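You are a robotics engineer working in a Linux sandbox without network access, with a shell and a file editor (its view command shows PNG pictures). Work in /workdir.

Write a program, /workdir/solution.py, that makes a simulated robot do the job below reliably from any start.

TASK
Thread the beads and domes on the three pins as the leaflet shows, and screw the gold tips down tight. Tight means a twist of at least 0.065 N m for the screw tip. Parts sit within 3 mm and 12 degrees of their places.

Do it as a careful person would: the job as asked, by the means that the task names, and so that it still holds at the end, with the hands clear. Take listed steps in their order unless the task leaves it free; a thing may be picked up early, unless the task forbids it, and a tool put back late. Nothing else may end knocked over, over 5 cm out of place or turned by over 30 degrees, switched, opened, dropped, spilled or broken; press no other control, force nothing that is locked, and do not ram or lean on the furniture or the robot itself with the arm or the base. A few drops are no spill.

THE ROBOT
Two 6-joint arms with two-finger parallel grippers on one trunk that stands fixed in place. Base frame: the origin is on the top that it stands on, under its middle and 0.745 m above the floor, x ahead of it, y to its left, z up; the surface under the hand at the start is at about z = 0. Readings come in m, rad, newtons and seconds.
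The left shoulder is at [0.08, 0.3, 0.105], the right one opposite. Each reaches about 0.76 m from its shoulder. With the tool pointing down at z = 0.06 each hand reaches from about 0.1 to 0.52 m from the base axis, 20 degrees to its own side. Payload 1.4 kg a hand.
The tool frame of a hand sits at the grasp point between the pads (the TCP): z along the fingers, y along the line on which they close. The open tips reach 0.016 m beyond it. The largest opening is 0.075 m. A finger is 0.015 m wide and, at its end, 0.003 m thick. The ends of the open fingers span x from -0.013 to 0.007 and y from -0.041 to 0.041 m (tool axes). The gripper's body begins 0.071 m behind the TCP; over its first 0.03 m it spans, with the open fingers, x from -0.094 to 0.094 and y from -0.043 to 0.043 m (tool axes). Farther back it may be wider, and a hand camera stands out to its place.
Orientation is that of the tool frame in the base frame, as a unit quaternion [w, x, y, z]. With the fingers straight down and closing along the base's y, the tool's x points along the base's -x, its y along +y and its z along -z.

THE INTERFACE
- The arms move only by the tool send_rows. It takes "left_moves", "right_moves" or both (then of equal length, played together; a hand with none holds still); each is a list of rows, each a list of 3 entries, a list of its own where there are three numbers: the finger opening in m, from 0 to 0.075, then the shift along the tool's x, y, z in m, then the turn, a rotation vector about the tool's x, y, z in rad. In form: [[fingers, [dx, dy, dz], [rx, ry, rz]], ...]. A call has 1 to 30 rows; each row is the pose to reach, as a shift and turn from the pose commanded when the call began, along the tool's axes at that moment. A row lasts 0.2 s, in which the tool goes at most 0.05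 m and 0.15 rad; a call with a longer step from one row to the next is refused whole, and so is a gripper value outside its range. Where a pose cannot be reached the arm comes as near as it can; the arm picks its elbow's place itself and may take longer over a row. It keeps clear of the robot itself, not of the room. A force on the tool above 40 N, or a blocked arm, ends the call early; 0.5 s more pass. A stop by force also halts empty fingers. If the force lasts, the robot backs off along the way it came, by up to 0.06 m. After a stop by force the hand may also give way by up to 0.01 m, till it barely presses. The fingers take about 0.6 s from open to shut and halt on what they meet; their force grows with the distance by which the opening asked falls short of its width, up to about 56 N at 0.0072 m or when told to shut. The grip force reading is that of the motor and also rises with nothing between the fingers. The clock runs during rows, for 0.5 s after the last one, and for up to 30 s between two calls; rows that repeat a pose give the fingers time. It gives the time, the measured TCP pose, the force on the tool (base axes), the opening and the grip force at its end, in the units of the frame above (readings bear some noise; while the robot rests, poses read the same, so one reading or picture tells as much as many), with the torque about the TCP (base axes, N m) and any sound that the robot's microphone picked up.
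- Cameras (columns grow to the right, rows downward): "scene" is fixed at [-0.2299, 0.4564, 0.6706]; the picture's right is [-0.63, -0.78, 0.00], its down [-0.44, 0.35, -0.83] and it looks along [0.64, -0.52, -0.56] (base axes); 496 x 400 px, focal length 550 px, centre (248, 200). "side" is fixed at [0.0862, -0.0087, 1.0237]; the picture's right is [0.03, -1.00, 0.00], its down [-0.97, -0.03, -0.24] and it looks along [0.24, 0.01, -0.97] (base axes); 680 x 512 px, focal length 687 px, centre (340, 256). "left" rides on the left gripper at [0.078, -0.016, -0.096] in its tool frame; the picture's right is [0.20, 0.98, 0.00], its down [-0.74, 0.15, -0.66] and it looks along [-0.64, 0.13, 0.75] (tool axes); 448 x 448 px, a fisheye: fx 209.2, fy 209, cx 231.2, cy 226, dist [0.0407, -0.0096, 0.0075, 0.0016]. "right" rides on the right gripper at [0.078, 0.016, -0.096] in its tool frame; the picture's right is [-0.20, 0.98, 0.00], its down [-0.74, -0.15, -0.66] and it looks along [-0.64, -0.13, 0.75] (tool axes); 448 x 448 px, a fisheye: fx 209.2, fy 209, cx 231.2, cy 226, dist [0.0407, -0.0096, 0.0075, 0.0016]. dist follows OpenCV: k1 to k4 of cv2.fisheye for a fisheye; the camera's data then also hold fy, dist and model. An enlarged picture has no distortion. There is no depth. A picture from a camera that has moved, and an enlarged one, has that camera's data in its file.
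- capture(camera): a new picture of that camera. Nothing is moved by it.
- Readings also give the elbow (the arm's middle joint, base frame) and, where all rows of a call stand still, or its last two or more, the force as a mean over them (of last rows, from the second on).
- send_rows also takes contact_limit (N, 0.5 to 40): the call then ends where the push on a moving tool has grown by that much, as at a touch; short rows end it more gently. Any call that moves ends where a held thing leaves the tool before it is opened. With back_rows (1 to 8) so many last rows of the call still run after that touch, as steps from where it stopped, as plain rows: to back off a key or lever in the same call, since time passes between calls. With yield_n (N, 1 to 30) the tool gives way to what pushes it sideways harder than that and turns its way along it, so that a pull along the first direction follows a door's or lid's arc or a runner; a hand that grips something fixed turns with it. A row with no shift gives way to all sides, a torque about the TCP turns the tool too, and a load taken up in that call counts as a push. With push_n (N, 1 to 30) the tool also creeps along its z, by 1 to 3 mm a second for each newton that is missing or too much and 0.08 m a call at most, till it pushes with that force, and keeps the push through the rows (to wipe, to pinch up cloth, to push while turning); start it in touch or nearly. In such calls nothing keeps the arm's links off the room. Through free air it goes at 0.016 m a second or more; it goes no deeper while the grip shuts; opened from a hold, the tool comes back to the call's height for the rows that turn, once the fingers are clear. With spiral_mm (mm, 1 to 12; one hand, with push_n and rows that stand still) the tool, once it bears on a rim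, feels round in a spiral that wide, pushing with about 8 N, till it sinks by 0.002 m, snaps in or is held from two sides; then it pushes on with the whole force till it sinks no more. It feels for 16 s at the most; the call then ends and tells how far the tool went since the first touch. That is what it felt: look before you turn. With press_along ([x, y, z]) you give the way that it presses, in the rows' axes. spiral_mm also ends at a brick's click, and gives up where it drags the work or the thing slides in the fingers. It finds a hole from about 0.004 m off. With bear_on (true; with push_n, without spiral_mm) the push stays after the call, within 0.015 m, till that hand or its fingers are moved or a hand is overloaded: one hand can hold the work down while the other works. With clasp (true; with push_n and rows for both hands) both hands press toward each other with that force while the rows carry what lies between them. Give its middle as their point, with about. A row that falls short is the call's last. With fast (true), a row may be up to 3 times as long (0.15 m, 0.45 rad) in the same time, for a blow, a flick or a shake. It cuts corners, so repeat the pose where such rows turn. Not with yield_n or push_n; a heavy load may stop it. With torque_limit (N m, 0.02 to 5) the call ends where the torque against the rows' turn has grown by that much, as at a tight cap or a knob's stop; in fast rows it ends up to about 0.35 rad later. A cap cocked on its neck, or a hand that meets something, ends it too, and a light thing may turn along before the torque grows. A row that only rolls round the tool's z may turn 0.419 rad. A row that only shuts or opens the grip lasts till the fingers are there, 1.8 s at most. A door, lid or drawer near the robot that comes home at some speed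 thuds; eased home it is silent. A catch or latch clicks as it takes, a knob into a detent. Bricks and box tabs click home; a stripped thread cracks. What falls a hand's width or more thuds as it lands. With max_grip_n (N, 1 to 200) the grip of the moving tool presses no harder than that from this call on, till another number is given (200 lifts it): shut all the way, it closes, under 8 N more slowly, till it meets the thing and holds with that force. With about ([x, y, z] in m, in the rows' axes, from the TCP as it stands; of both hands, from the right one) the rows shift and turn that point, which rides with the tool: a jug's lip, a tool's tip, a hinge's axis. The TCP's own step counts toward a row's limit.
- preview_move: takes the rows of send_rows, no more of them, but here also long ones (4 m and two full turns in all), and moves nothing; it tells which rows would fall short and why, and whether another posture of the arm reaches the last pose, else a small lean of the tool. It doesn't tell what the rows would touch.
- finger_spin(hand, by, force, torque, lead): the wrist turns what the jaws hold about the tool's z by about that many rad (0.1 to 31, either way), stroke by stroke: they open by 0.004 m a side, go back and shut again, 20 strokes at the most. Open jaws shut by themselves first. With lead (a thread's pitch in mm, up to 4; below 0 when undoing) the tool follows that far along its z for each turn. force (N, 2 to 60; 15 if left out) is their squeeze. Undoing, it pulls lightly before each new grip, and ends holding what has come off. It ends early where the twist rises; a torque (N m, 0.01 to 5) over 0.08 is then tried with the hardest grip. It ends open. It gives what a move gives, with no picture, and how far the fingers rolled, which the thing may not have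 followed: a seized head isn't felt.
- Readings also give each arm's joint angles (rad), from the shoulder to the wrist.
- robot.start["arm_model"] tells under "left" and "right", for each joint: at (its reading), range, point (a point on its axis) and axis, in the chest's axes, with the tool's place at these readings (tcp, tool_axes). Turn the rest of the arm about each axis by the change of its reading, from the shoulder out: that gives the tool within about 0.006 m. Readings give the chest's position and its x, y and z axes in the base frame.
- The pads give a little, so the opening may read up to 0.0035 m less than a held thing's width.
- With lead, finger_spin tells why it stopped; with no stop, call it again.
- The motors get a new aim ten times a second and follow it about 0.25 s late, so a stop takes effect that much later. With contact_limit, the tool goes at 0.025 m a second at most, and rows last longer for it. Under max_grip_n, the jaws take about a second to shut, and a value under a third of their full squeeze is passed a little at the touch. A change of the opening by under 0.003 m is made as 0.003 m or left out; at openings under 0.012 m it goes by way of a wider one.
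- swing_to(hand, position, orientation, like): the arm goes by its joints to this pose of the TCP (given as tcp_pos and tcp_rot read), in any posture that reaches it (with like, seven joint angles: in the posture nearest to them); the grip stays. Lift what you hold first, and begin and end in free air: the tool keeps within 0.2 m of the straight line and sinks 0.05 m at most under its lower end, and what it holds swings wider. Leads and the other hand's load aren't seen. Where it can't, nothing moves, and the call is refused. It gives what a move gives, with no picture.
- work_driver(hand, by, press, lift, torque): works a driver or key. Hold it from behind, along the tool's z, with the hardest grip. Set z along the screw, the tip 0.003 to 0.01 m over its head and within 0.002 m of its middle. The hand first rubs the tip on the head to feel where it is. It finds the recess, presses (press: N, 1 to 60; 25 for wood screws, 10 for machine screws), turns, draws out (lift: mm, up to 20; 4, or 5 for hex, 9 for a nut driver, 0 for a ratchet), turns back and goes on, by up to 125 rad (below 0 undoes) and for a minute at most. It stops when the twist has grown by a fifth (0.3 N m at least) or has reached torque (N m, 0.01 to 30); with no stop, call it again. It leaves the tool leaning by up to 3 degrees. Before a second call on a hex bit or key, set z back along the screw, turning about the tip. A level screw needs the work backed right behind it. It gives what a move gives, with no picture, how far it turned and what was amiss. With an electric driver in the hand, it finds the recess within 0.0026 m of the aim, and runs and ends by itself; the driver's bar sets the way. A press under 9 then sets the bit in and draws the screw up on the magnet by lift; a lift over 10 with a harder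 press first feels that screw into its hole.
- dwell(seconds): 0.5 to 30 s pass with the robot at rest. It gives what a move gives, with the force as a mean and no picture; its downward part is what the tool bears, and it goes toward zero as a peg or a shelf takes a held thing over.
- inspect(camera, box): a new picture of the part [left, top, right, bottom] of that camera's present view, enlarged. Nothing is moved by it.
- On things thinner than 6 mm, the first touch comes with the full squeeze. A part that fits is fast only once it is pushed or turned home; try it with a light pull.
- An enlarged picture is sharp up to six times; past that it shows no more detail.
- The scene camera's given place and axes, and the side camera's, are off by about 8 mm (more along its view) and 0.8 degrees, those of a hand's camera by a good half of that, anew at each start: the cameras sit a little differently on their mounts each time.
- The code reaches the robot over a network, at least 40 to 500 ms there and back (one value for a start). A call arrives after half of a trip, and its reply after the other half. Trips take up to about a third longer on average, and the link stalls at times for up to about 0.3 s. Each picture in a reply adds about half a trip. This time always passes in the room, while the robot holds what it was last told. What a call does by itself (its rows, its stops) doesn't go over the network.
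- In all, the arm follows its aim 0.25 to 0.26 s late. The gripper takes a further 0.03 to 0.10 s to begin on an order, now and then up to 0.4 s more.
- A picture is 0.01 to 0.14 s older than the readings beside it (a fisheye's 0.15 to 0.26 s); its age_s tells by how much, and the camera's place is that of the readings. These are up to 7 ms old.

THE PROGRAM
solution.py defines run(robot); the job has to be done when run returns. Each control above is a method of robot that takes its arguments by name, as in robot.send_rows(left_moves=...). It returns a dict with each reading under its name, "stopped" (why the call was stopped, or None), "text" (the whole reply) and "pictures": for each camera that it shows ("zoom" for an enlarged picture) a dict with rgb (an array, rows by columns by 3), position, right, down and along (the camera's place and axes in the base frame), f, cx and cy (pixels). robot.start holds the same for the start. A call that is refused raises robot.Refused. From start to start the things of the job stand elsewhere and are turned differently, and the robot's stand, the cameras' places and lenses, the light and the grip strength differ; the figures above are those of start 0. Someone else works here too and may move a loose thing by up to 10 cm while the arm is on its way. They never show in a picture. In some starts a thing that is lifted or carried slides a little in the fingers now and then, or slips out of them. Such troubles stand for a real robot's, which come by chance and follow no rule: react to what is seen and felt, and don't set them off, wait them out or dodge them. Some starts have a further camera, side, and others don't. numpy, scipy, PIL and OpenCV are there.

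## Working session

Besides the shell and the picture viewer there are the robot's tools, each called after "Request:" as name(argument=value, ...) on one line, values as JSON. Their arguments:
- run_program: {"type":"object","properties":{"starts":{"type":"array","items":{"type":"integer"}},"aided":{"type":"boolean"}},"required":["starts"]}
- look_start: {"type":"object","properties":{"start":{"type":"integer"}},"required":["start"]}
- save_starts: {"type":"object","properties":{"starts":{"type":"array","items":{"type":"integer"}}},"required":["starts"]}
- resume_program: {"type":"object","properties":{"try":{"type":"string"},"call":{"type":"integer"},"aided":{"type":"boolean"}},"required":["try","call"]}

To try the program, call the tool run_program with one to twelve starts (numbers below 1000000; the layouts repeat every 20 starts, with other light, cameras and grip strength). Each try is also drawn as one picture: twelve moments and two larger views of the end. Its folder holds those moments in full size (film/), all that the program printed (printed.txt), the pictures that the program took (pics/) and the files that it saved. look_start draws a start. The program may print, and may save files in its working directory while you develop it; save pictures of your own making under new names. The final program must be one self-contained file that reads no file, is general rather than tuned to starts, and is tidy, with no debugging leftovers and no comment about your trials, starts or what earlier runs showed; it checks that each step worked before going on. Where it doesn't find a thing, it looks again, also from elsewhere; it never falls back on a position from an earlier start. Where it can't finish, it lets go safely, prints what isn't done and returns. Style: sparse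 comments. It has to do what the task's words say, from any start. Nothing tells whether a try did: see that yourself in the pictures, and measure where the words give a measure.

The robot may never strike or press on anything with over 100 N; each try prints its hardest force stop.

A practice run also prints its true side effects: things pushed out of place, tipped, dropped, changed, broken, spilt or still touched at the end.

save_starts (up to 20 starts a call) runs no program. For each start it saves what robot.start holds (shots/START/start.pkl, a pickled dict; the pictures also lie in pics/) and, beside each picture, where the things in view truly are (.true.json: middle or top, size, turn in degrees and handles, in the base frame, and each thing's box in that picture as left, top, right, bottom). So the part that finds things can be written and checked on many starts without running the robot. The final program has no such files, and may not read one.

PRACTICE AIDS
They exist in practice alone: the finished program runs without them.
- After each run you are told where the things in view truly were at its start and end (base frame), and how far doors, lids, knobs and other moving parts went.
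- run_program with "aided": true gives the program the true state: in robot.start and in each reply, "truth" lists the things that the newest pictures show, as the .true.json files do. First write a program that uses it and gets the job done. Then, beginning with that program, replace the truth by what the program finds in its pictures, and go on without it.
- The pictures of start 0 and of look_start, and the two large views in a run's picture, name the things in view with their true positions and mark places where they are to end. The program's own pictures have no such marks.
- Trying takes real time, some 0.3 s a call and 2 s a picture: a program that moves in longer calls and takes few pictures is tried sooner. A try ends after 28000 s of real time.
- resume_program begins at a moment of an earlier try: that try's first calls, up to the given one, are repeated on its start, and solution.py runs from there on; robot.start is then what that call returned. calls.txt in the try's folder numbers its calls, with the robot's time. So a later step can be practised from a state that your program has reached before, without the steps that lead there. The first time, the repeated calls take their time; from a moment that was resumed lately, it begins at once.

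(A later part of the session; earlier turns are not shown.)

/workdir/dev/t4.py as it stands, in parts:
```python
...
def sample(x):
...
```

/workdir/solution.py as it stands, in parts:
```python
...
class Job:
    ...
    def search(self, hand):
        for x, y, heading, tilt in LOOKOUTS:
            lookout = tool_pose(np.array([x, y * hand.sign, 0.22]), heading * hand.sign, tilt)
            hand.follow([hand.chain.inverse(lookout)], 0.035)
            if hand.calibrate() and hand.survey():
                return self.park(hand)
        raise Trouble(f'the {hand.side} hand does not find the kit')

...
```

```bash
cd /workdir; cat src/[a-z]_*.py > solution.py; python3 -c "exec(open('solution.py').read())" && echo built; cp solution.py old/clean_v5.py; diff old/clean_v4.py solution.py; awk 'length>120' solution.py | wc -l; python3 - <<'E'
import random,glob,re
used={int(re.search(r'start(\d+)',r)[1]) for r in glob.glob('runs/*start*')}
lay=list(range(20)); random.shuffle(lay); lay+=random.sample(range(20),4)
s=[random.randrange(100,49999)*20+l for l in lay]; assert not set(s)&used
print(s[:12]); print(s[12:])
E
```

```text
built
935c935
< TURN_AT, LOOSE = 11.5 * MM, 22 * MM
---
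> TURN_AT, LOOSE, UNSCREWED = 11.5 * MM, 22 * MM, 2.7 * MM
1017,1018c1017,1030
<     def back_off(self, hand):
<         if not hand.carries():
---
>     def caught(self, plan):
>         """Whether a held tip has caught its thread: then the dome follows a short lift, and the bar is set back."""
>         if plan.part[0] != 'tip':
>             return False
>         hand, dome = plan.hand, self.kit.stacks[plan.pin][-1]
>         hand.shift(UP * 5.5 * MM, 3 * MM)
>         follows = hand.sees(dome, hand.part()[:3, 3] - UP * (HEIGHT[dome] + UNSCREWED))
>         if follows:
>             hand.sink(10 * MM)
>         return follows
> 
>     def back_off(self, plan):
>         hand = plan.hand
>         if not hand.carries() or self.caught(plan):
1113c1125
<             if gap[2] < -2.9 * MM and np.hypot(*gap[:2]) < 2.5 * MM:
---
>             if (gap[2] < -2.9 * MM and np.hypot(*gap[:2]) < 2.5 * MM) or self.caught(plan):
1117c1129
<             hand.rise(hand.pinch()[2] - gap[2] + 18 * MM, pace=0.005)
---
>             hand.rise(self.kit.top(pin)[2] + GRIP_AT[kind] + 18 * MM, pace=0.005)
1180c1192
<         lifts = (3 * MM, 0) if kind == 'tip' else (0,)
---
>         lifts = (UNSCREWED, 0) if kind == 'tip' else (0,)
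1199c1211
<                 self.back_off(plan.hand)
---
>                 self.back_off(plan)
1219c1231
<             self.back_off(self.plan.hand)
---
>             self.back_off(self.plan)
1222c1234
<                 self.back_off(self.plan.hand)
---
>                 self.back_off(self.plan)
0
[20023, 33207, 361792, 423013, 103260, 51862, 917077, 734010, 907384, 199689, 842226, 878611]
[55898, 771714, 160125, 60808, 234979, 191715, 595036, 58721, 321401, 310830, 291502, 205104]
```

Request:
run_program(starts=[20023,33207,361792,423013,103260,51862,917077,734010,907384,199689,842226,878611])

```text
start 20023: the program ran to its end; ended at 1270 s after 704 calls; force stops 0; side effects: none; picture: runs/031_start20023/film.png
truly, at the start (base frame, m): spacer bead middle [0.271, 0.099, 0.023], turned -96.0 degrees; silk bead middle [0.33, 0.093, 0.028], turned -96.0 degrees; small dome middle [0.401, 0.096, 0.027], turned -96.0 degrees; spacer bead middle [0.275, 0.143, 0.023], turned -96.0 degrees; silk bead middle [0.335, 0.138, 0.028], turned -96.0 degrees; small dome middle [0.377, -0.153, 0.027], turned -96.0 degrees; spacer bead middle [0.279, 0.188, 0.023], turned -96.0 degrees; silk bead middle [0.304, -0.181, 0.028], turned -96.0 degrees; pearl bead middle [0.299, -0.226, 0.026], turned -96.0 degrees; silk bead middle [0.308, -0.136, 0.028], turned -96.0 degrees; spacer bead middle [0.248, -0.13, 0.023], turned -96.0 degrees; large dome middle [0.407, 0.161, 0.028], turned -96.0 degrees; screw tip middle [0.371, -0.213, 0.03], turned -96.0 degrees; screw tip middle [0.366, -0.257, 0.03], turned -96.0 degrees; screw tip middle [0.24, -0.22, 0.03], turned -96.0 degrees; orange t-shirt middle [0.375, 0.414, 0.032], its own corners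 (two of the hem, then the upper outer ends) [[0.296, 0.418, 0.001], [0.368, 0.419, 0.001], [0.414, 0.311, 0.001], [0.328, 0.496, 0.001]], the middle of its top edge [0.456, 0.384, 0.005], 20% lying open
truly, at the end (base frame, m): spacer bead middle [0.315, 0.023, 0.05], turned -17.0 degrees; silk bead middle [0.315, 0.023, 0.063], turned 34.0 degrees; small dome middle [0.314, 0.023, 0.079], turned -173.0 degrees; spacer bead middle [0.309, -0.021, 0.05], turned -108.0 degrees; silk bead middle [0.309, -0.021, 0.093], turned -116.0 degrees; small dome middle [0.304, -0.066, 0.079], turned -74.0 degrees; spacer bead middle [0.309, -0.021, 0.105], turned -122.0 degrees; silk bead middle [0.309, -0.021, 0.063], turned -77.0 degrees; pearl bead middle [0.309, -0.021, 0.078], turned -35.0 degrees; silk bead middle [0.304, -0.066, 0.063], turned -83.0 degrees; spacer bead middle [0.304, -0.066, 0.05], turned -88.0 degrees; large dome middle [0.309, -0.021, 0.119], turned -123.0 degrees; screw tip middle [0.305, -0.066, 0.098], turned -81.0 degrees; screw tip middle [0.309, -0.021, 0.139], turned -104.0 degrees; screw tip middle [0.314, 0.023, 0.098], turned -47.0 degrees; orange t-shirt middle [0.375, 0.414, 0.032], its own corners (two of the hem, then the upper outer ends) [[0.296, 0.418, 0.001], [0.368, 0.419, 0.001], [0.414, 0.311, 0.001], [0.328, 0.496, 0.001]], the middle of its top edge [0.456, 0.384, 0.005], 20% lying open

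start 33207: the program ran to its end; ended at 1243 s after 605 calls; force stops 0; side effects: none; picture: runs/031_start33207/film.png
truly, at the start (base frame, m): spacer bead middle [0.187, 0.088, 0.023], turned -93.0 degrees; silk bead middle [0.247, 0.085, 0.028], turned -93.0 degrees; small dome middle [0.318, 0.092, 0.027], turned -93.0 degrees; spacer bead middle [0.189, 0.133, 0.023], turned -93.0 degrees; silk bead middle [0.249, 0.13, 0.028], turned -93.0 degrees; small dome middle [0.306, -0.158, 0.027], turned -93.0 degrees; spacer bead middle [0.192, 0.178, 0.023], turned -93.0 degrees; silk bead middle [0.234, -0.19, 0.028], turned -93.0 degrees; pearl bead middle [0.232, -0.235, 0.026], turned -93.0 degrees; silk bead middle [0.236, -0.145, 0.028], turned -93.0 degrees; spacer bead middle [0.176, -0.142, 0.023], turned -93.0 degrees; large dome middle [0.321, 0.157, 0.028], turned -93.0 degrees; screw tip middle [0.303, -0.218, 0.03], turned -93.0 degrees; screw tip middle [0.3, -0.263, 0.03], turned -93.0 degrees; screw tip middle [0.172, -0.232, 0.03], turned -93.0 degrees; orange t-shirt middle [0.276, 0.408, 0.032], its own corners (two of the hem, then the upper outer ends) [[0.197, 0.408, 0.001], [0.269, 0.412, 0.001], [0.32, 0.307, 0.001], [0.225, 0.488, 0.001]], the middle of its top edge [0.358, 0.382, 0.005], 20% lying open
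truly, at the end (base frame, m): spacer bead middle [0.235, 0.015, 0.05], turned 36.0 degrees; silk bead middle [0.235, 0.015, 0.063], turned 135.0 degrees; small dome middle [0.235, 0.015, 0.079], turned -2.0 degrees; spacer bead middle [0.232, -0.03, 0.05], turned -147.0 degrees; silk bead middle [0.231, -0.03, 0.093], turned -115.0 degrees; small dome middle [0.229, -0.075, 0.079], turned -72.0 degrees; spacer bead middle [0.231, -0.03, 0.105], turned -145.0 degrees; silk bead middle [0.232, -0.03, 0.063], turned -25.0 degrees; pearl bead middle [0.231, -0.03, 0.078], turned -16.0 degrees; silk bead middle [0.229, -0.075, 0.063], turned -68.0 degrees; spacer bead middle [0.229, -0.075, 0.05], turned -51.0 degrees; large dome middle [0.232, -0.03, 0.119], turned -77.0 degrees; screw tip middle [0.229, -0.075, 0.098], turned -73.0 degrees; screw tip middle [0.234, 0.015, 0.098], turned -60.0 degrees; screw tip middle [0.232, -0.03, 0.139], turned -63.0 degrees; orange t-shirt middle [0.276, 0.408, 0.032], its own corners (two of the hem, then the upper outer ends) [[0.197, 0.408, 0.001], [0.269, 0.412, 0.001], [0.32, 0.307, 0.001], [0.225, 0.488, 0.001]], the middle of its top edge [0.358, 0.382, 0.005], 20% lying open

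start 361792: the program ran to its end; ended at 1258 s after 678 calls; force stops 0; side effects: none; picture: runs/031_start361792/film.png
truly, at the start (base frame, m): spacer bead middle [0.223, 0.11, 0.023], turned -95.0 degrees; silk bead middle [0.282, 0.104, 0.028], turned -95.0 degrees; small dome middle [0.353, 0.108, 0.027], turned -95.0 degrees; spacer bead middle [0.227, 0.155, 0.023], turned -95.0 degrees; silk bead middle [0.287, 0.149, 0.028], turned -95.0 degrees; small dome middle [0.33, -0.141, 0.027], turned -95.0 degrees; spacer bead middle [0.231, 0.199, 0.023], turned -95.0 degrees; silk bead middle [0.257, -0.17, 0.028], turned -95.0 degrees; pearl bead middle [0.253, -0.214, 0.026], turned -95.0 degrees; silk bead middle [0.261, -0.125, 0.028], turned -95.0 degrees; spacer bead middle [0.201, -0.119, 0.023], turned -95.0 degrees; large dome middle [0.359, 0.172, 0.028], turned -95.0 degrees; screw tip middle [0.324, -0.201, 0.03], turned -95.0 degrees; screw tip middle [0.32, -0.246, 0.03], turned -95.0 degrees; screw tip middle [0.193, -0.209, 0.03], turned -95.0 degrees; orange t-shirt middle [0.326, 0.426, 0.032], its own corners (two of the hem, then the upper outer ends) [[0.246, 0.429, 0.001], [0.319, 0.43, 0.001], [0.365, 0.323, 0.001], [0.278, 0.508, 0.001]], the middle of its top edge [0.407, 0.396, 0.005], 20% lying open
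truly, at the end (base frame, m): spacer bead middle [0.267, 0.036, 0.05], turned 51.0 degrees; silk bead middle [0.267, 0.036, 0.063], turned 110.0 degrees; small dome middle [0.266, 0.035, 0.079], turned 63.0 degrees; spacer bead middle [0.262, -0.01, 0.05], turned -145.0 degrees; silk bead middle [0.262, -0.01, 0.093], turned -118.0 degrees; small dome middle [0.257, -0.054, 0.079], turned -74.0 degrees; spacer bead middle [0.262, -0.01, 0.105], turned -169.0 degrees; silk bead middle [0.262, -0.01, 0.063], turned -100.0 degrees; pearl bead middle [0.262, -0.01, 0.078], turned -40.0 degrees; silk bead middle [0.257, -0.054, 0.063], turned -84.0 degrees; spacer bead middle [0.257, -0.054, 0.05], turned -81.0 degrees; large dome middle [0.262, -0.01, 0.119], turned -163.0 degrees; screw tip middle [0.257, -0.054, 0.098], turned -86.0 degrees; screw tip middle [0.262, -0.01, 0.139], turned -112.0 degrees; screw tip middle [0.266, 0.035, 0.098], turned -58.0 degrees; orange t-shirt middle [0.326, 0.426, 0.032], its own corners (two of the hem, then the upper outer ends) [[0.246, 0.429, 0.001], [0.319, 0.43, 0.001], [0.365, 0.323, 0.001], [0.278, 0.508, 0.001]], the middle of its top edge [0.407, 0.396, 0.005], 20% lying open

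start 423013: the program ran to its end; ended at 1378 s after 664 calls; force stops 0; side effects: none; picture: runs/031_start423013/film.png
truly, at the start (base frame, m): spacer bead middle [0.199, 0.069, 0.023], turned -87.0 degrees; silk bead middle [0.258, 0.072, 0.028], turned -87.0 degrees; small dome middle [0.328, 0.087, 0.027], turned -87.0 degrees; spacer bead middle [0.196, 0.114, 0.023], turned -87.0 degrees; silk bead middle [0.256, 0.117, 0.028], turned -87.0 degrees; small dome middle [0.343, -0.163, 0.027], turned -87.0 degrees; spacer bead middle [0.193, 0.159, 0.023], turned -87.0 degrees; silk bead middle [0.275, -0.202, 0.028], turned -87.0 degrees; pearl bead middle [0.277, -0.247, 0.026], turned -87.0 degrees; silk bead middle [0.272, -0.157, 0.028], turned -87.0 degrees; spacer bead middle [0.212, -0.161, 0.023], turned -87.0 degrees; large dome middle [0.324, 0.151, 0.028], turned -87.0 degrees; screw tip middle [0.346, -0.223, 0.03], turned -87.0 degrees; screw tip middle [0.349, -0.268, 0.03], turned -87.0 degrees; screw tip middle [0.218, -0.251, 0.03], turned -87.0 degrees; orange t-shirt middle [0.252, 0.397, 0.032], its own corners (two of the hem, then the upper outer ends) [[0.173, 0.388, 0.001], [0.245, 0.4, 0.001], [0.307, 0.301, 0.001], [0.193, 0.471, 0.001]], the middle of its top edge [0.337, 0.379, 0.005], 20% lying open
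truly, at the end (base frame, m): spacer bead middle [0.253, 0.002, 0.05], turned -72.0 degrees; silk bead middle [0.253, 0.002, 0.063], turned -69.0 degrees; small dome middle [0.253, 0.002, 0.079], turned -40.0 degrees; spacer bead middle [0.256, -0.042, 0.05], turned -105.0 degrees; silk bead middle [0.256, -0.043, 0.093], turned -102.0 degrees; small dome middle [0.257, -0.088, 0.079], turned -69.0 degrees; spacer bead middle [0.256, -0.043, 0.105], turned -145.0 degrees; silk bead middle [0.256, -0.042, 0.063], turned -76.0 degrees; pearl bead middle [0.255, -0.043, 0.078], turned -45.0 degrees; silk bead middle [0.257, -0.088, 0.063], turned -74.0 degrees; spacer bead middle [0.257, -0.088, 0.05], turned -53.0 degrees; large dome middle [0.256, -0.043, 0.119], turned -89.0 degrees; screw tip middle [0.258, -0.088, 0.098], turned -76.0 degrees; screw tip middle [0.255, -0.043, 0.139], turned -88.0 degrees; screw tip middle [0.253, 0.002, 0.098], turned -27.0 degrees; orange t-shirt middle [0.252, 0.397, 0.032], its own corners (two of the hem, then the upper outer ends) [[0.173, 0.388, 0.001], [0.245, 0.4, 0.001], [0.307, 0.301, 0.001], [0.193, 0.471, 0.001]], the middle of its top edge [0.337, 0.379, 0.005], 20% lying open

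start 103260: the program ran to its end; ended at 1254 s after 694 calls; force stops 0; side effects: none; picture: runs/031_start103260/film.png
truly, at the start (base frame, m): spacer bead middle [0.298, 0.088, 0.023], turned -86.0 degrees; silk bead middle [0.357, 0.092, 0.028], turned -86.0 degrees; small dome middle [0.427, 0.107, 0.027], turned -86.0 degrees; spacer bead middle [0.294, 0.133, 0.023], turned -86.0 degrees; silk bead middle [0.354, 0.137, 0.028], turned -86.0 degrees; small dome middle [0.444, -0.142, 0.027], turned -86.0 degrees; spacer bead middle [0.291, 0.178, 0.023], turned -86.0 degrees; silk bead middle [0.377, -0.182, 0.028], turned -86.0 degrees; pearl bead middle [0.38, -0.227, 0.026], turned -86.0 degrees; silk bead middle [0.374, -0.137, 0.028], turned -86.0 degrees; spacer bead middle [0.314, -0.142, 0.023], turned -86.0 degrees; large dome middle [0.422, 0.172, 0.028], turned -86.0 degrees; screw tip middle [0.449, -0.202, 0.03], turned -86.0 degrees; screw tip middle [0.452, -0.247, 0.03], turned -86.0 degrees; screw tip middle [0.32, -0.231, 0.03], turned -86.0 degrees; orange t-shirt middle [0.347, 0.417, 0.032], its own corners (two of the hem, then the upper outer ends) [[0.269, 0.407, 0.001], [0.34, 0.42, 0.001], [0.403, 0.322, 0.001], [0.287, 0.489, 0.001]], the middle of its top edge [0.433, 0.4, 0.005], 20% lying open
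truly, at the end (base frame, m): spacer bead middle [0.353, 0.021, 0.05], turned 118.0 degrees; silk bead middle [0.353, 0.021, 0.063], turned -154.0 degrees; small dome middle [0.353, 0.021, 0.079], turned -121.0 degrees; spacer bead middle [0.356, -0.023, 0.05], turned -87.0 degrees; silk bead middle [0.356, -0.024, 0.093], turned -78.0 degrees; small dome middle [0.359, -0.068, 0.079], turned 33.0 degrees; spacer bead middle [0.356, -0.024, 0.105], turned -81.0 degrees; silk bead middle [0.355, -0.024, 0.063], turned -65.0 degrees; pearl bead middle [0.355, -0.024, 0.078], turned -48.0 degrees; silk bead middle [0.359, -0.069, 0.063], turned 126.0 degrees; spacer bead middle [0.359, -0.069, 0.05], turned 63.0 degrees; large dome middle [0.356, -0.024, 0.119], turned 62.0 degrees; screw tip middle [0.353, 0.021, 0.098], turned -69.0 degrees; screw tip middle [0.356, -0.024, 0.139], turned -94.0 degrees; screw tip middle [0.359, -0.069, 0.098], turned -85.0 degrees; orange t-shirt middle [0.347, 0.417, 0.032], its own corners (two of the hem, then the upper outer ends) [[0.269, 0.407, 0.001], [0.34, 0.42, 0.001], [0.403, 0.322, 0.001], [0.287, 0.489, 0.001]], the middle of its top edge [0.433, 0.4, 0.005], 20% lying open

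start 51862: the program ran to its end; ended at 1301 s after 700 calls; force stops 0; side effects: none; picture: runs/031_start51862/film.png
truly, at the start (base frame, m): spacer bead middle [0.293, 0.053, 0.023], turned -89.0 degrees; silk bead middle [0.353, 0.053, 0.028], turned -89.0 degrees; small dome middle [0.423, 0.064, 0.027], turned -89.0 degrees; spacer bead middle [0.293, 0.098, 0.023], turned -89.0 degrees; silk bead middle [0.353, 0.098, 0.028], turned -89.0 degrees; small dome middle [0.426, -0.186, 0.027], turned -89.0 degrees; spacer bead middle [0.292, 0.143, 0.023], turned -89.0 degrees; silk bead middle [0.356, -0.222, 0.028], turned -89.0 degrees; pearl bead middle [0.357, -0.267, 0.026], turned -89.0 degrees; silk bead middle [0.356, -0.177, 0.028], turned -89.0 degrees; spacer bead middle [0.296, -0.177, 0.023], turned -89.0 degrees; large dome middle [0.423, 0.129, 0.028], turned -89.0 degrees; screw tip middle [0.427, -0.246, 0.03], turned -89.0 degrees; screw tip middle [0.427, -0.291, 0.03], turned -89.0 degrees; screw tip middle [0.297, -0.267, 0.03], turned -89.0 degrees; orange t-shirt middle [0.363, 0.378, 0.032], its own corners (two of the hem, then the upper outer ends) [[0.284, 0.372, 0.001], [0.356, 0.381, 0.001], [0.413, 0.28, 0.001], [0.308, 0.454, 0.001]], the middle of its top edge [0.447, 0.356, 0.005], 20% lying open
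truly, at the end (base frame, m): spacer bead middle [0.345, -0.017, 0.05], turned -65.0 degrees; silk bead middle [0.345, -0.017, 0.063], turned -76.0 degrees; small dome middle [0.345, -0.017, 0.079], turned -67.0 degrees; spacer bead middle [0.345, -0.062, 0.05], turned -96.0 degrees; silk bead middle [0.344, -0.062, 0.093], turned -104.0 degrees; small dome middle [0.345, -0.106, 0.079], turned -57.0 degrees; spacer bead middle [0.345, -0.062, 0.105], turned -103.0 degrees; silk bead middle [0.344, -0.062, 0.063], turned -76.0 degrees; pearl bead middle [0.345, -0.062, 0.078], turned -55.0 degrees; silk bead middle [0.345, -0.107, 0.063], turned -64.0 degrees; spacer bead middle [0.345, -0.107, 0.05], turned -74.0 degrees; large dome middle [0.345, -0.061, 0.119], turned 164.0 degrees; screw tip middle [0.344, -0.017, 0.098], turned -80.0 degrees; screw tip middle [0.345, -0.062, 0.139], turned -89.0 degrees; screw tip middle [0.345, -0.107, 0.098], turned -91.0 degrees; orange t-shirt middle [0.363, 0.378, 0.032], its own corners (two of the hem, then the upper outer ends) [[0.284, 0.372, 0.001], [0.356, 0.381, 0.001], [0.413, 0.28, 0.001], [0.308, 0.454, 0.001]], the middle of its top edge [0.447, 0.356, 0.005], 20% lying open

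start 917077: the program ran to its end; ended at 1334 s after 637 calls; force stops 0; side effects: none; picture: runs/031_start917077/film.png
truly, at the start (base frame, m): spacer bead middle [0.278, 0.234, 0.023], turned -85.0 degrees; silk bead middle [0.338, 0.24, 0.028], turned -85.0 degrees; small dome middle [0.407, 0.257, 0.027], turned -85.0 degrees; spacer bead middle [0.274, 0.279, 0.023], turned -85.0 degrees; silk bead middle [0.334, 0.285, 0.028], turned -85.0 degrees; small dome middle [0.43, 0.008, 0.027], turned -85.0 degrees; spacer bead middle [0.27, 0.324, 0.023], turned -85.0 degrees; silk bead middle [0.364, -0.034, 0.028], turned -85.0 degrees; pearl bead middle [0.368, -0.078, 0.026], turned -85.0 degrees; silk bead middle [0.36, 0.011, 0.028], turned -85.0 degrees; spacer bead middle [0.3, 0.005, 0.023], turned -85.0 degrees; large dome middle [0.4, 0.321, 0.028], turned -85.0 degrees; screw tip middle [0.436, -0.052, 0.03], turned -85.0 degrees; screw tip middle [0.44, -0.097, 0.03], turned -85.0 degrees; screw tip middle [0.309, -0.084, 0.03], turned -85.0 degrees; lumba bar middle [0.339, 0.125, 0.076], turned -85.0 degrees
truly, at the end (base frame, m): spacer bead middle [0.335, 0.17, 0.05], turned -122.0 degrees; silk bead middle [0.335, 0.17, 0.063], turned -98.0 degrees; small dome middle [0.335, 0.17, 0.079], turned -102.0 degrees; spacer bead middle [0.339, 0.125, 0.05], turned -126.0 degrees; silk bead middle [0.339, 0.125, 0.093], turned -114.0 degrees; small dome middle [0.342, 0.08, 0.079], turned -100.0 degrees; spacer bead middle [0.339, 0.125, 0.105], turned -153.0 degrees; silk bead middle [0.339, 0.125, 0.063], turned -52.0 degrees; pearl bead middle [0.339, 0.125, 0.078], turned -69.0 degrees; silk bead middle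 [0.342, 0.08, 0.063], turned -86.0 degrees; spacer bead middle [0.342, 0.08, 0.05], turned -36.0 degrees; large dome middle [0.339, 0.125, 0.119], turned -105.0 degrees; screw tip middle [0.335, 0.17, 0.098], turned -89.0 degrees; screw tip middle [0.339, 0.125, 0.139], turned -122.0 degrees; screw tip middle [0.343, 0.08, 0.098], turned -94.0 degrees; orange t-shirt middle [0.32, 0.564, 0.032], its own corners (two of the hem, then the upper outer ends) [[0.242, 0.552, 0.001], [0.313, 0.567, 0.001], [0.378, 0.471, 0.001], [0.258, 0.636, 0.001]], the middle of its top edge [0.406, 0.55, 0.005], 20% lying open

start 734010: the program ran to its end; ended at 1392 s after 632 calls; force stops 0; side effects: none; picture: runs/031_start734010/film.png
truly, at the start (base frame, m): spacer bead middle [0.275, 0.247, 0.023], turned -84.0 degrees; silk bead middle [0.334, 0.253, 0.028], turned -84.0 degrees; small dome middle [0.403, 0.27, 0.027], turned -84.0 degrees; spacer bead middle [0.27, 0.292, 0.023], turned -84.0 degrees; silk bead middle [0.33, 0.298, 0.028], turned -84.0 degrees; small dome middle [0.428, 0.021, 0.027], turned -84.0 degrees; spacer bead middle [0.266, 0.337, 0.023], turned -84.0 degrees; silk bead middle [0.362, -0.021, 0.028], turned -84.0 degrees; pearl bead middle [0.366, -0.065, 0.026], turned -84.0 degrees; silk bead middle [0.357, 0.024, 0.028], turned -84.0 degrees; spacer bead middle [0.297, 0.018, 0.023], turned -84.0 degrees; large dome middle [0.397, 0.335, 0.028], turned -84.0 degrees; screw tip middle [0.434, -0.038, 0.03], turned -84.0 degrees; screw tip middle [0.438, -0.083, 0.03], turned -84.0 degrees; screw tip middle [0.306, -0.071, 0.03], turned -84.0 degrees; lumba bar middle [0.336, 0.138, 0.076], turned -84.0 degrees
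truly, at the end (base frame, m): spacer bead middle [0.332, 0.182, 0.05], turned -127.0 degrees; silk bead middle [0.332, 0.182, 0.063], turned -99.0 degrees; small dome middle [0.332, 0.182, 0.079], turned -102.0 degrees; spacer bead middle [0.336, 0.137, 0.05], turned -127.0 degrees; silk bead middle [0.336, 0.137, 0.093], turned -112.0 degrees; small dome middle [0.34, 0.093, 0.079], turned -114.0 degrees; spacer bead middle [0.336, 0.137, 0.105], turned -157.0 degrees; silk bead middle [0.336, 0.137, 0.063], turned -68.0 degrees; pearl bead middle [0.336, 0.137, 0.078], turned -68.0 degrees; silk bead middle [0.34, 0.093, 0.063], turned -92.0 degrees; spacer bead middle [0.34, 0.093, 0.05], turned -58.0 degrees; large dome middle [0.336, 0.137, 0.119], turned -119.0 degrees; screw tip middle [0.332, 0.182, 0.098], turned -86.0 degrees; screw tip middle [0.336, 0.137, 0.139], turned -131.0 degrees; screw tip middle [0.34, 0.093, 0.098], turned -94.0 degrees; orange t-shirt middle [0.315, 0.577, 0.032], its own corners (two of the hem, then the upper outer ends) [[0.237, 0.565, 0.001], [0.308, 0.58, 0.001], [0.374, 0.484, 0.001], [0.253, 0.648, 0.001]], the middle of its top edge [0.401, 0.563, 0.005], 20% lying open

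start 907384: the program ran to its end; ended at 1237 s after 642 calls; force stops 0; side effects: none; picture: runs/031_start907384/film.png
truly, at the start (base frame, m): spacer bead middle [0.255, 0.079, 0.023], turned -96.0 degrees; silk bead middle [0.314, 0.073, 0.028], turned -96.0 degrees; small dome middle [0.385, 0.075, 0.027], turned -96.0 degrees; spacer bead middle [0.26, 0.124, 0.023], turned -96.0 degrees; silk bead middle [0.319, 0.117, 0.028], turned -96.0 degrees; small dome middle [0.358, -0.174, 0.027], turned -96.0 degrees; spacer bead middle [0.265, 0.169, 0.023], turned -96.0 degrees; silk bead middle [0.284, -0.201, 0.028], turned -96.0 degrees; pearl bead middle [0.279, -0.246, 0.026], turned -96.0 degrees; silk bead middle [0.289, -0.156, 0.028], turned -96.0 degrees; spacer bead middle [0.23, -0.15, 0.023], turned -96.0 degrees; large dome middle [0.392, 0.139, 0.028], turned -96.0 degrees; screw tip middle [0.351, -0.233, 0.03], turned -96.0 degrees; screw tip middle [0.346, -0.278, 0.03], turned -96.0 degrees; screw tip middle [0.22, -0.239, 0.03], turned -96.0 degrees; orange t-shirt middle [0.363, 0.394, 0.032], its own corners (two of the hem, then the upper outer ends) [[0.283, 0.398, 0.001], [0.356, 0.398, 0.001], [0.401, 0.29, 0.001], [0.317, 0.476, 0.001]], the middle of its top edge [0.443, 0.362, 0.005], 20% lying open
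truly, at the end (base frame, m): spacer bead middle [0.297, 0.004, 0.05], turned -153.0 degrees; silk bead middle [0.297, 0.004, 0.063], turned -32.0 degrees; small dome middle [0.297, 0.004, 0.079], turned 73.0 degrees; spacer bead middle [0.292, -0.04, 0.05], turned -106.0 degrees; silk bead middle [0.292, -0.041, 0.093], turned -93.0 degrees; small dome middle [0.287, -0.085, 0.079], turned 13.0 degrees; spacer bead middle [0.292, -0.041, 0.105], turned -76.0 degrees; silk bead middle [0.292, -0.04, 0.063], turned -59.0 degrees; pearl bead middle [0.292, -0.04, 0.078], turned -37.0 degrees; silk bead middle [0.287, -0.086, 0.063], turned -50.0 degrees; spacer bead middle [0.287, -0.085, 0.05], turned -66.0 degrees; large dome middle [0.292, -0.04, 0.119], turned -18.0 degrees; screw tip middle [0.287, -0.085, 0.098], turned -83.0 degrees; screw tip middle [0.292, -0.04, 0.139], turned -98.0 degrees; screw tip middle [0.297, 0.004, 0.098], turned -52.0 degrees; orange t-shirt middle [0.363, 0.394, 0.032], its own corners (two of the hem, then the upper outer ends) [[0.283, 0.398, 0.001], [0.356, 0.398, 0.001], [0.401, 0.29, 0.001], [0.317, 0.476, 0.001]], the middle of its top edge [0.443, 0.362, 0.005], 20% lying open

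start 199689: the program ran to its end; ended at 1276 s after 673 calls; force stops 0; side effects: none; picture: runs/031_start199689/film.png
truly, at the start (base frame, m): spacer bead middle [0.215, 0.098, 0.023], turned -90.0 degrees; silk bead middle [0.275, 0.097, 0.028], turned -90.0 degrees; small dome middle [0.345, 0.107, 0.027], turned -90.0 degrees; spacer bead middle [0.215, 0.143, 0.023], turned -90.0 degrees; silk bead middle [0.275, 0.142, 0.028], turned -90.0 degrees; small dome middle [0.343, -0.143, 0.027], turned -90.0 degrees; spacer bead middle [0.216, 0.188, 0.023], turned -90.0 degrees; silk bead middle [0.273, -0.178, 0.028], turned -90.0 degrees; pearl bead middle [0.273, -0.223, 0.026], turned -90.0 degrees; silk bead middle [0.273, -0.133, 0.028], turned -90.0 degrees; spacer bead middle [0.213, -0.132, 0.023], turned -90.0 degrees; large dome middle [0.345, 0.172, 0.028], turned -90.0 degrees; screw tip middle [0.343, -0.203, 0.03], turned -90.0 degrees; screw tip middle [0.342, -0.248, 0.03], turned -90.0 degrees; screw tip middle [0.213, -0.222, 0.03], turned -90.0 degrees; orange t-shirt middle [0.29, 0.422, 0.032], its own corners (two of the hem, then the upper outer ends) [[0.211, 0.418, 0.001], [0.284, 0.425, 0.001], [0.339, 0.322, 0.001], [0.236, 0.499, 0.001]], the middle of its top edge [0.374, 0.398, 0.005], 20% lying open
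truly, at the end (base frame, m): spacer bead middle [0.265, 0.026, 0.05], turned 86.0 degrees; silk bead middle [0.266, 0.026, 0.063], turned 174.0 degrees; small dome middle [0.265, 0.027, 0.079], turned 162.0 degrees; spacer bead middle [0.264, -0.018, 0.05], turned -147.0 degrees; silk bead middle [0.264, -0.018, 0.093], turned -89.0 degrees; small dome middle [0.263, -0.064, 0.079], turned -7.0 degrees; spacer bead middle [0.264, -0.018, 0.105], turned -101.0 degrees; silk bead middle [0.264, -0.019, 0.063], turned -70.0 degrees; pearl bead middle [0.264, -0.019, 0.078], turned -8.0 degrees; silk bead middle [0.264, -0.064, 0.063], turned -39.0 degrees; spacer bead middle [0.264, -0.064, 0.05], turned -33.0 degrees; large dome middle [0.264, -0.018, 0.119], turned 90.0 degrees; screw tip middle [0.264, -0.063, 0.098], turned -77.0 degrees; screw tip middle [0.264, -0.018, 0.139], turned -105.0 degrees; screw tip middle [0.265, 0.027, 0.098], turned -43.0 degrees; orange t-shirt middle [0.29, 0.422, 0.032], its own corners (two of the hem, then the upper outer ends) [[0.211, 0.418, 0.001], [0.284, 0.425, 0.001], [0.339, 0.322, 0.001], [0.236, 0.499, 0.001]], the middle of its top edge [0.374, 0.398, 0.005], 20% lying open

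start 842226: the program ran to its end; ended at 1431 s after 702 calls; force stops 0; side effects: none; picture: runs/031_start842226/film.png
truly, at the start (base frame, m): spacer bead middle [0.224, 0.137, 0.023], turned -89.0 degrees; silk bead middle [0.284, 0.138, 0.028], turned -89.0 degrees; small dome middle [0.354, 0.148, 0.027], turned -89.0 degrees; spacer bead middle [0.223, 0.182, 0.023], turned -89.0 degrees; silk bead middle [0.283, 0.183, 0.028], turned -89.0 degrees; small dome middle [0.356, -0.102, 0.027], turned -89.0 degrees; spacer bead middle [0.223, 0.227, 0.023], turned -89.0 degrees; silk bead middle [0.287, -0.137, 0.028], turned -89.0 degrees; pearl bead middle [0.287, -0.182, 0.026], turned -89.0 degrees; silk bead middle [0.286, -0.092, 0.028], turned -89.0 degrees; spacer bead middle [0.226, -0.093, 0.023], turned -89.0 degrees; large dome middle [0.353, 0.213, 0.028], turned -89.0 degrees; screw tip middle [0.357, -0.162, 0.03], turned -89.0 degrees; screw tip middle [0.357, -0.207, 0.03], turned -89.0 degrees; screw tip middle [0.227, -0.183, 0.03], turned -89.0 degrees; orange t-shirt middle [0.293, 0.462, 0.032], its own corners (two of the hem, then the upper outer ends) [[0.214, 0.457, 0.001], [0.286, 0.466, 0.001], [0.343, 0.364, 0.001], [0.238, 0.538, 0.001]], the middle of its top edge [0.377, 0.44, 0.005], 20% lying open
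truly, at the end (base frame, m): spacer bead middle [0.275, 0.068, 0.05], turned -12.0 degrees; silk bead middle [0.275, 0.068, 0.063], turned 53.0 degrees; small dome middle [0.275, 0.068, 0.079], turned -132.0 degrees; spacer bead middle [0.275, 0.022, 0.05], turned -135.0 degrees; silk bead middle [0.275, 0.022, 0.093], turned -114.0 degrees; small dome middle [0.275, -0.023, 0.079], turned -151.0 degrees; spacer bead middle [0.275, 0.022, 0.105], turned -171.0 degrees; silk bead middle [0.275, 0.022, 0.063], turned -75.0 degrees; pearl bead middle [0.275, 0.022, 0.078], turned -76.0 degrees; silk bead middle [0.276, -0.023, 0.063], turned 44.0 degrees; spacer bead middle [0.276, -0.023, 0.05], turned -17.0 degrees; large dome middle [0.276, 0.022, 0.119], turned 109.0 degrees; screw tip middle [0.275, 0.067, 0.098], turned -80.0 degrees; screw tip middle [0.275, 0.022, 0.139], turned -113.0 degrees; screw tip middle [0.275, -0.023, 0.098], turned -73.0 degrees; orange t-shirt middle [0.293, 0.462, 0.032], its own corners (two of the hem, then the upper outer ends) [[0.214, 0.457, 0.001], [0.286, 0.466, 0.001], [0.343, 0.364, 0.001], [0.238, 0.538, 0.001]], the middle of its top edge [0.377, 0.44, 0.005], 20% lying open

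start 878611: the program ran to its end; ended at 1419 s after 706 calls; force stops 0; side effects: none; picture: runs/031_start878611/film.png
truly, at the start (base frame, m): spacer bead middle [0.215, 0.099, 0.023], turned -91.0 degrees; silk bead middle [0.275, 0.098, 0.028], turned -91.0 degrees; small dome middle [0.345, 0.106, 0.027], turned -91.0 degrees; spacer bead middle [0.216, 0.144, 0.023], turned -91.0 degrees; silk bead middle [0.276, 0.143, 0.028], turned -91.0 degrees; small dome middle [0.339, -0.144, 0.027], turned -91.0 degrees; spacer bead middle [0.217, 0.189, 0.023], turned -91.0 degrees; silk bead middle [0.268, -0.177, 0.028], turned -91.0 degrees; pearl bead middle [0.267, -0.222, 0.026], turned -91.0 degrees; silk bead middle [0.269, -0.132, 0.028], turned -91.0 degrees; spacer bead middle [0.209, -0.131, 0.023], turned -91.0 degrees; large dome middle [0.347, 0.171, 0.028], turned -91.0 degrees; screw tip middle [0.337, -0.204, 0.03], turned -91.0 degrees; screw tip middle [0.336, -0.249, 0.03], turned -91.0 degrees; screw tip middle [0.207, -0.221, 0.03], turned -91.0 degrees; orange t-shirt middle [0.296, 0.422, 0.032], its own corners (two of the hem, then the upper outer ends) [[0.217, 0.419, 0.001], [0.289, 0.426, 0.001], [0.342, 0.322, 0.001], [0.243, 0.5, 0.001]], the middle of its top edge [0.379, 0.397, 0.005], 20% lying open
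truly, at the end (base frame, m): spacer bead middle [0.264, 0.027, 0.05], turned -66.0 degrees; silk bead middle [0.264, 0.027, 0.063], turned -42.0 degrees; small dome middle [0.264, 0.027, 0.079], turned 31.0 degrees; spacer bead middle [0.262, -0.018, 0.05], turned -146.0 degrees; silk bead middle [0.262, -0.017, 0.093], turned -107.0 degrees; small dome middle [0.261, -0.062, 0.079], turned -74.0 degrees; spacer bead middle [0.262, -0.017, 0.105], turned -166.0 degrees; silk bead middle [0.262, -0.017, 0.063], turned -65.0 degrees; pearl bead middle [0.262, -0.017, 0.078], turned -48.0 degrees; silk bead middle [0.261, -0.062, 0.063], turned -79.0 degrees; spacer bead middle [0.261, -0.063, 0.05], turned -91.0 degrees; large dome middle [0.262, -0.017, 0.119], turned -83.0 degrees; screw tip middle [0.261, -0.062, 0.098], turned -77.0 degrees; screw tip middle [0.262, -0.017, 0.139], turned -96.0 degrees; screw tip middle [0.263, 0.028, 0.098], turned -51.0 degrees; orange t-shirt middle [0.296, 0.422, 0.032], its own corners (two of the hem, then the upper outer ends) [[0.217, 0.419, 0.001], [0.289, 0.426, 0.001], [0.342, 0.322, 0.001], [0.243, 0.5, 0.001]], the middle of its top edge [0.379, 0.397, 0.005], 20% lying open
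```

```bash
cd /workdir; cmp solution.py old/clean_v5.py && cmp solution.py runs/031_start20023/solution.py && echo same; for r in runs/031_*; do echo "$r: [$(cat $r/printed.txt 2>/dev/null)]"; done; ls runs | tail -3; grep -nE "open\(|pickle|truth|print\(" solution.py; grep -n "#" solution.py
```

```text
same
runs/031_start103260: []
runs/031_start199689: []
runs/031_start20023: []
runs/031_start33207: []
runs/031_start361792: []
runs/031_start423013: []
runs/031_start51862: []
runs/031_start734010: []
runs/031_start842226: []
runs/031_start878611: []
runs/031_start907384: []
runs/031_start917077: []
031_start878611
031_start907384
031_start917077
1176:        print(f'Not done: the tip on the {pin} pin does not get tight.')
1245:        print(f'Gave up: {trouble}. Not done:', ', '.join(f'{NAMES[kind]} on the {pin} pin' for kind, pin in todo))
1249:        print(f'The hands are not clear: {trouble}')
15:# ---------------------------------------------------------------- the kit
16:# Kit frame: origin on the table under the middle pin, x away from the robot, y along the bar.
44:# Outlines as (radius, height over the part's foot), and the heights between which stones stand out of them.
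55:# One finger in the tool frame, with y counted from its pad.
61:# ---------------------------------------------------------------- geometry
97:# ---------------------------------------------------------------- pictures
372:# ---------------------------------------------------------------- finding things
512:# ---------------------------------------------------------------- the arms
559:# Per joint, in rad: friction while sliding, the jolt that frees it, sag under gravity, half the backlash.
930:# ---------------------------------------------------------------- the job
936:THREAD, SNUGS = 6 * 2 * np.pi, (0.8, 0.95, 1.1)  # rad
937:HOLD, SQUEEZE = 20, 40  # N
938:STOP_AT, TIGHT = 0.11, 0.085  # N m, above the twist of a tip that runs freely
1042:            # A stop of one arm also resets the pose commanded to the other.
1127:            # The foot rests on the pin's end: if it seems high there, it truly is farther out than it seems.
1172:            # A stop draws the tip back a little, so the twist is made and measured in a short stroke that runs out.
```

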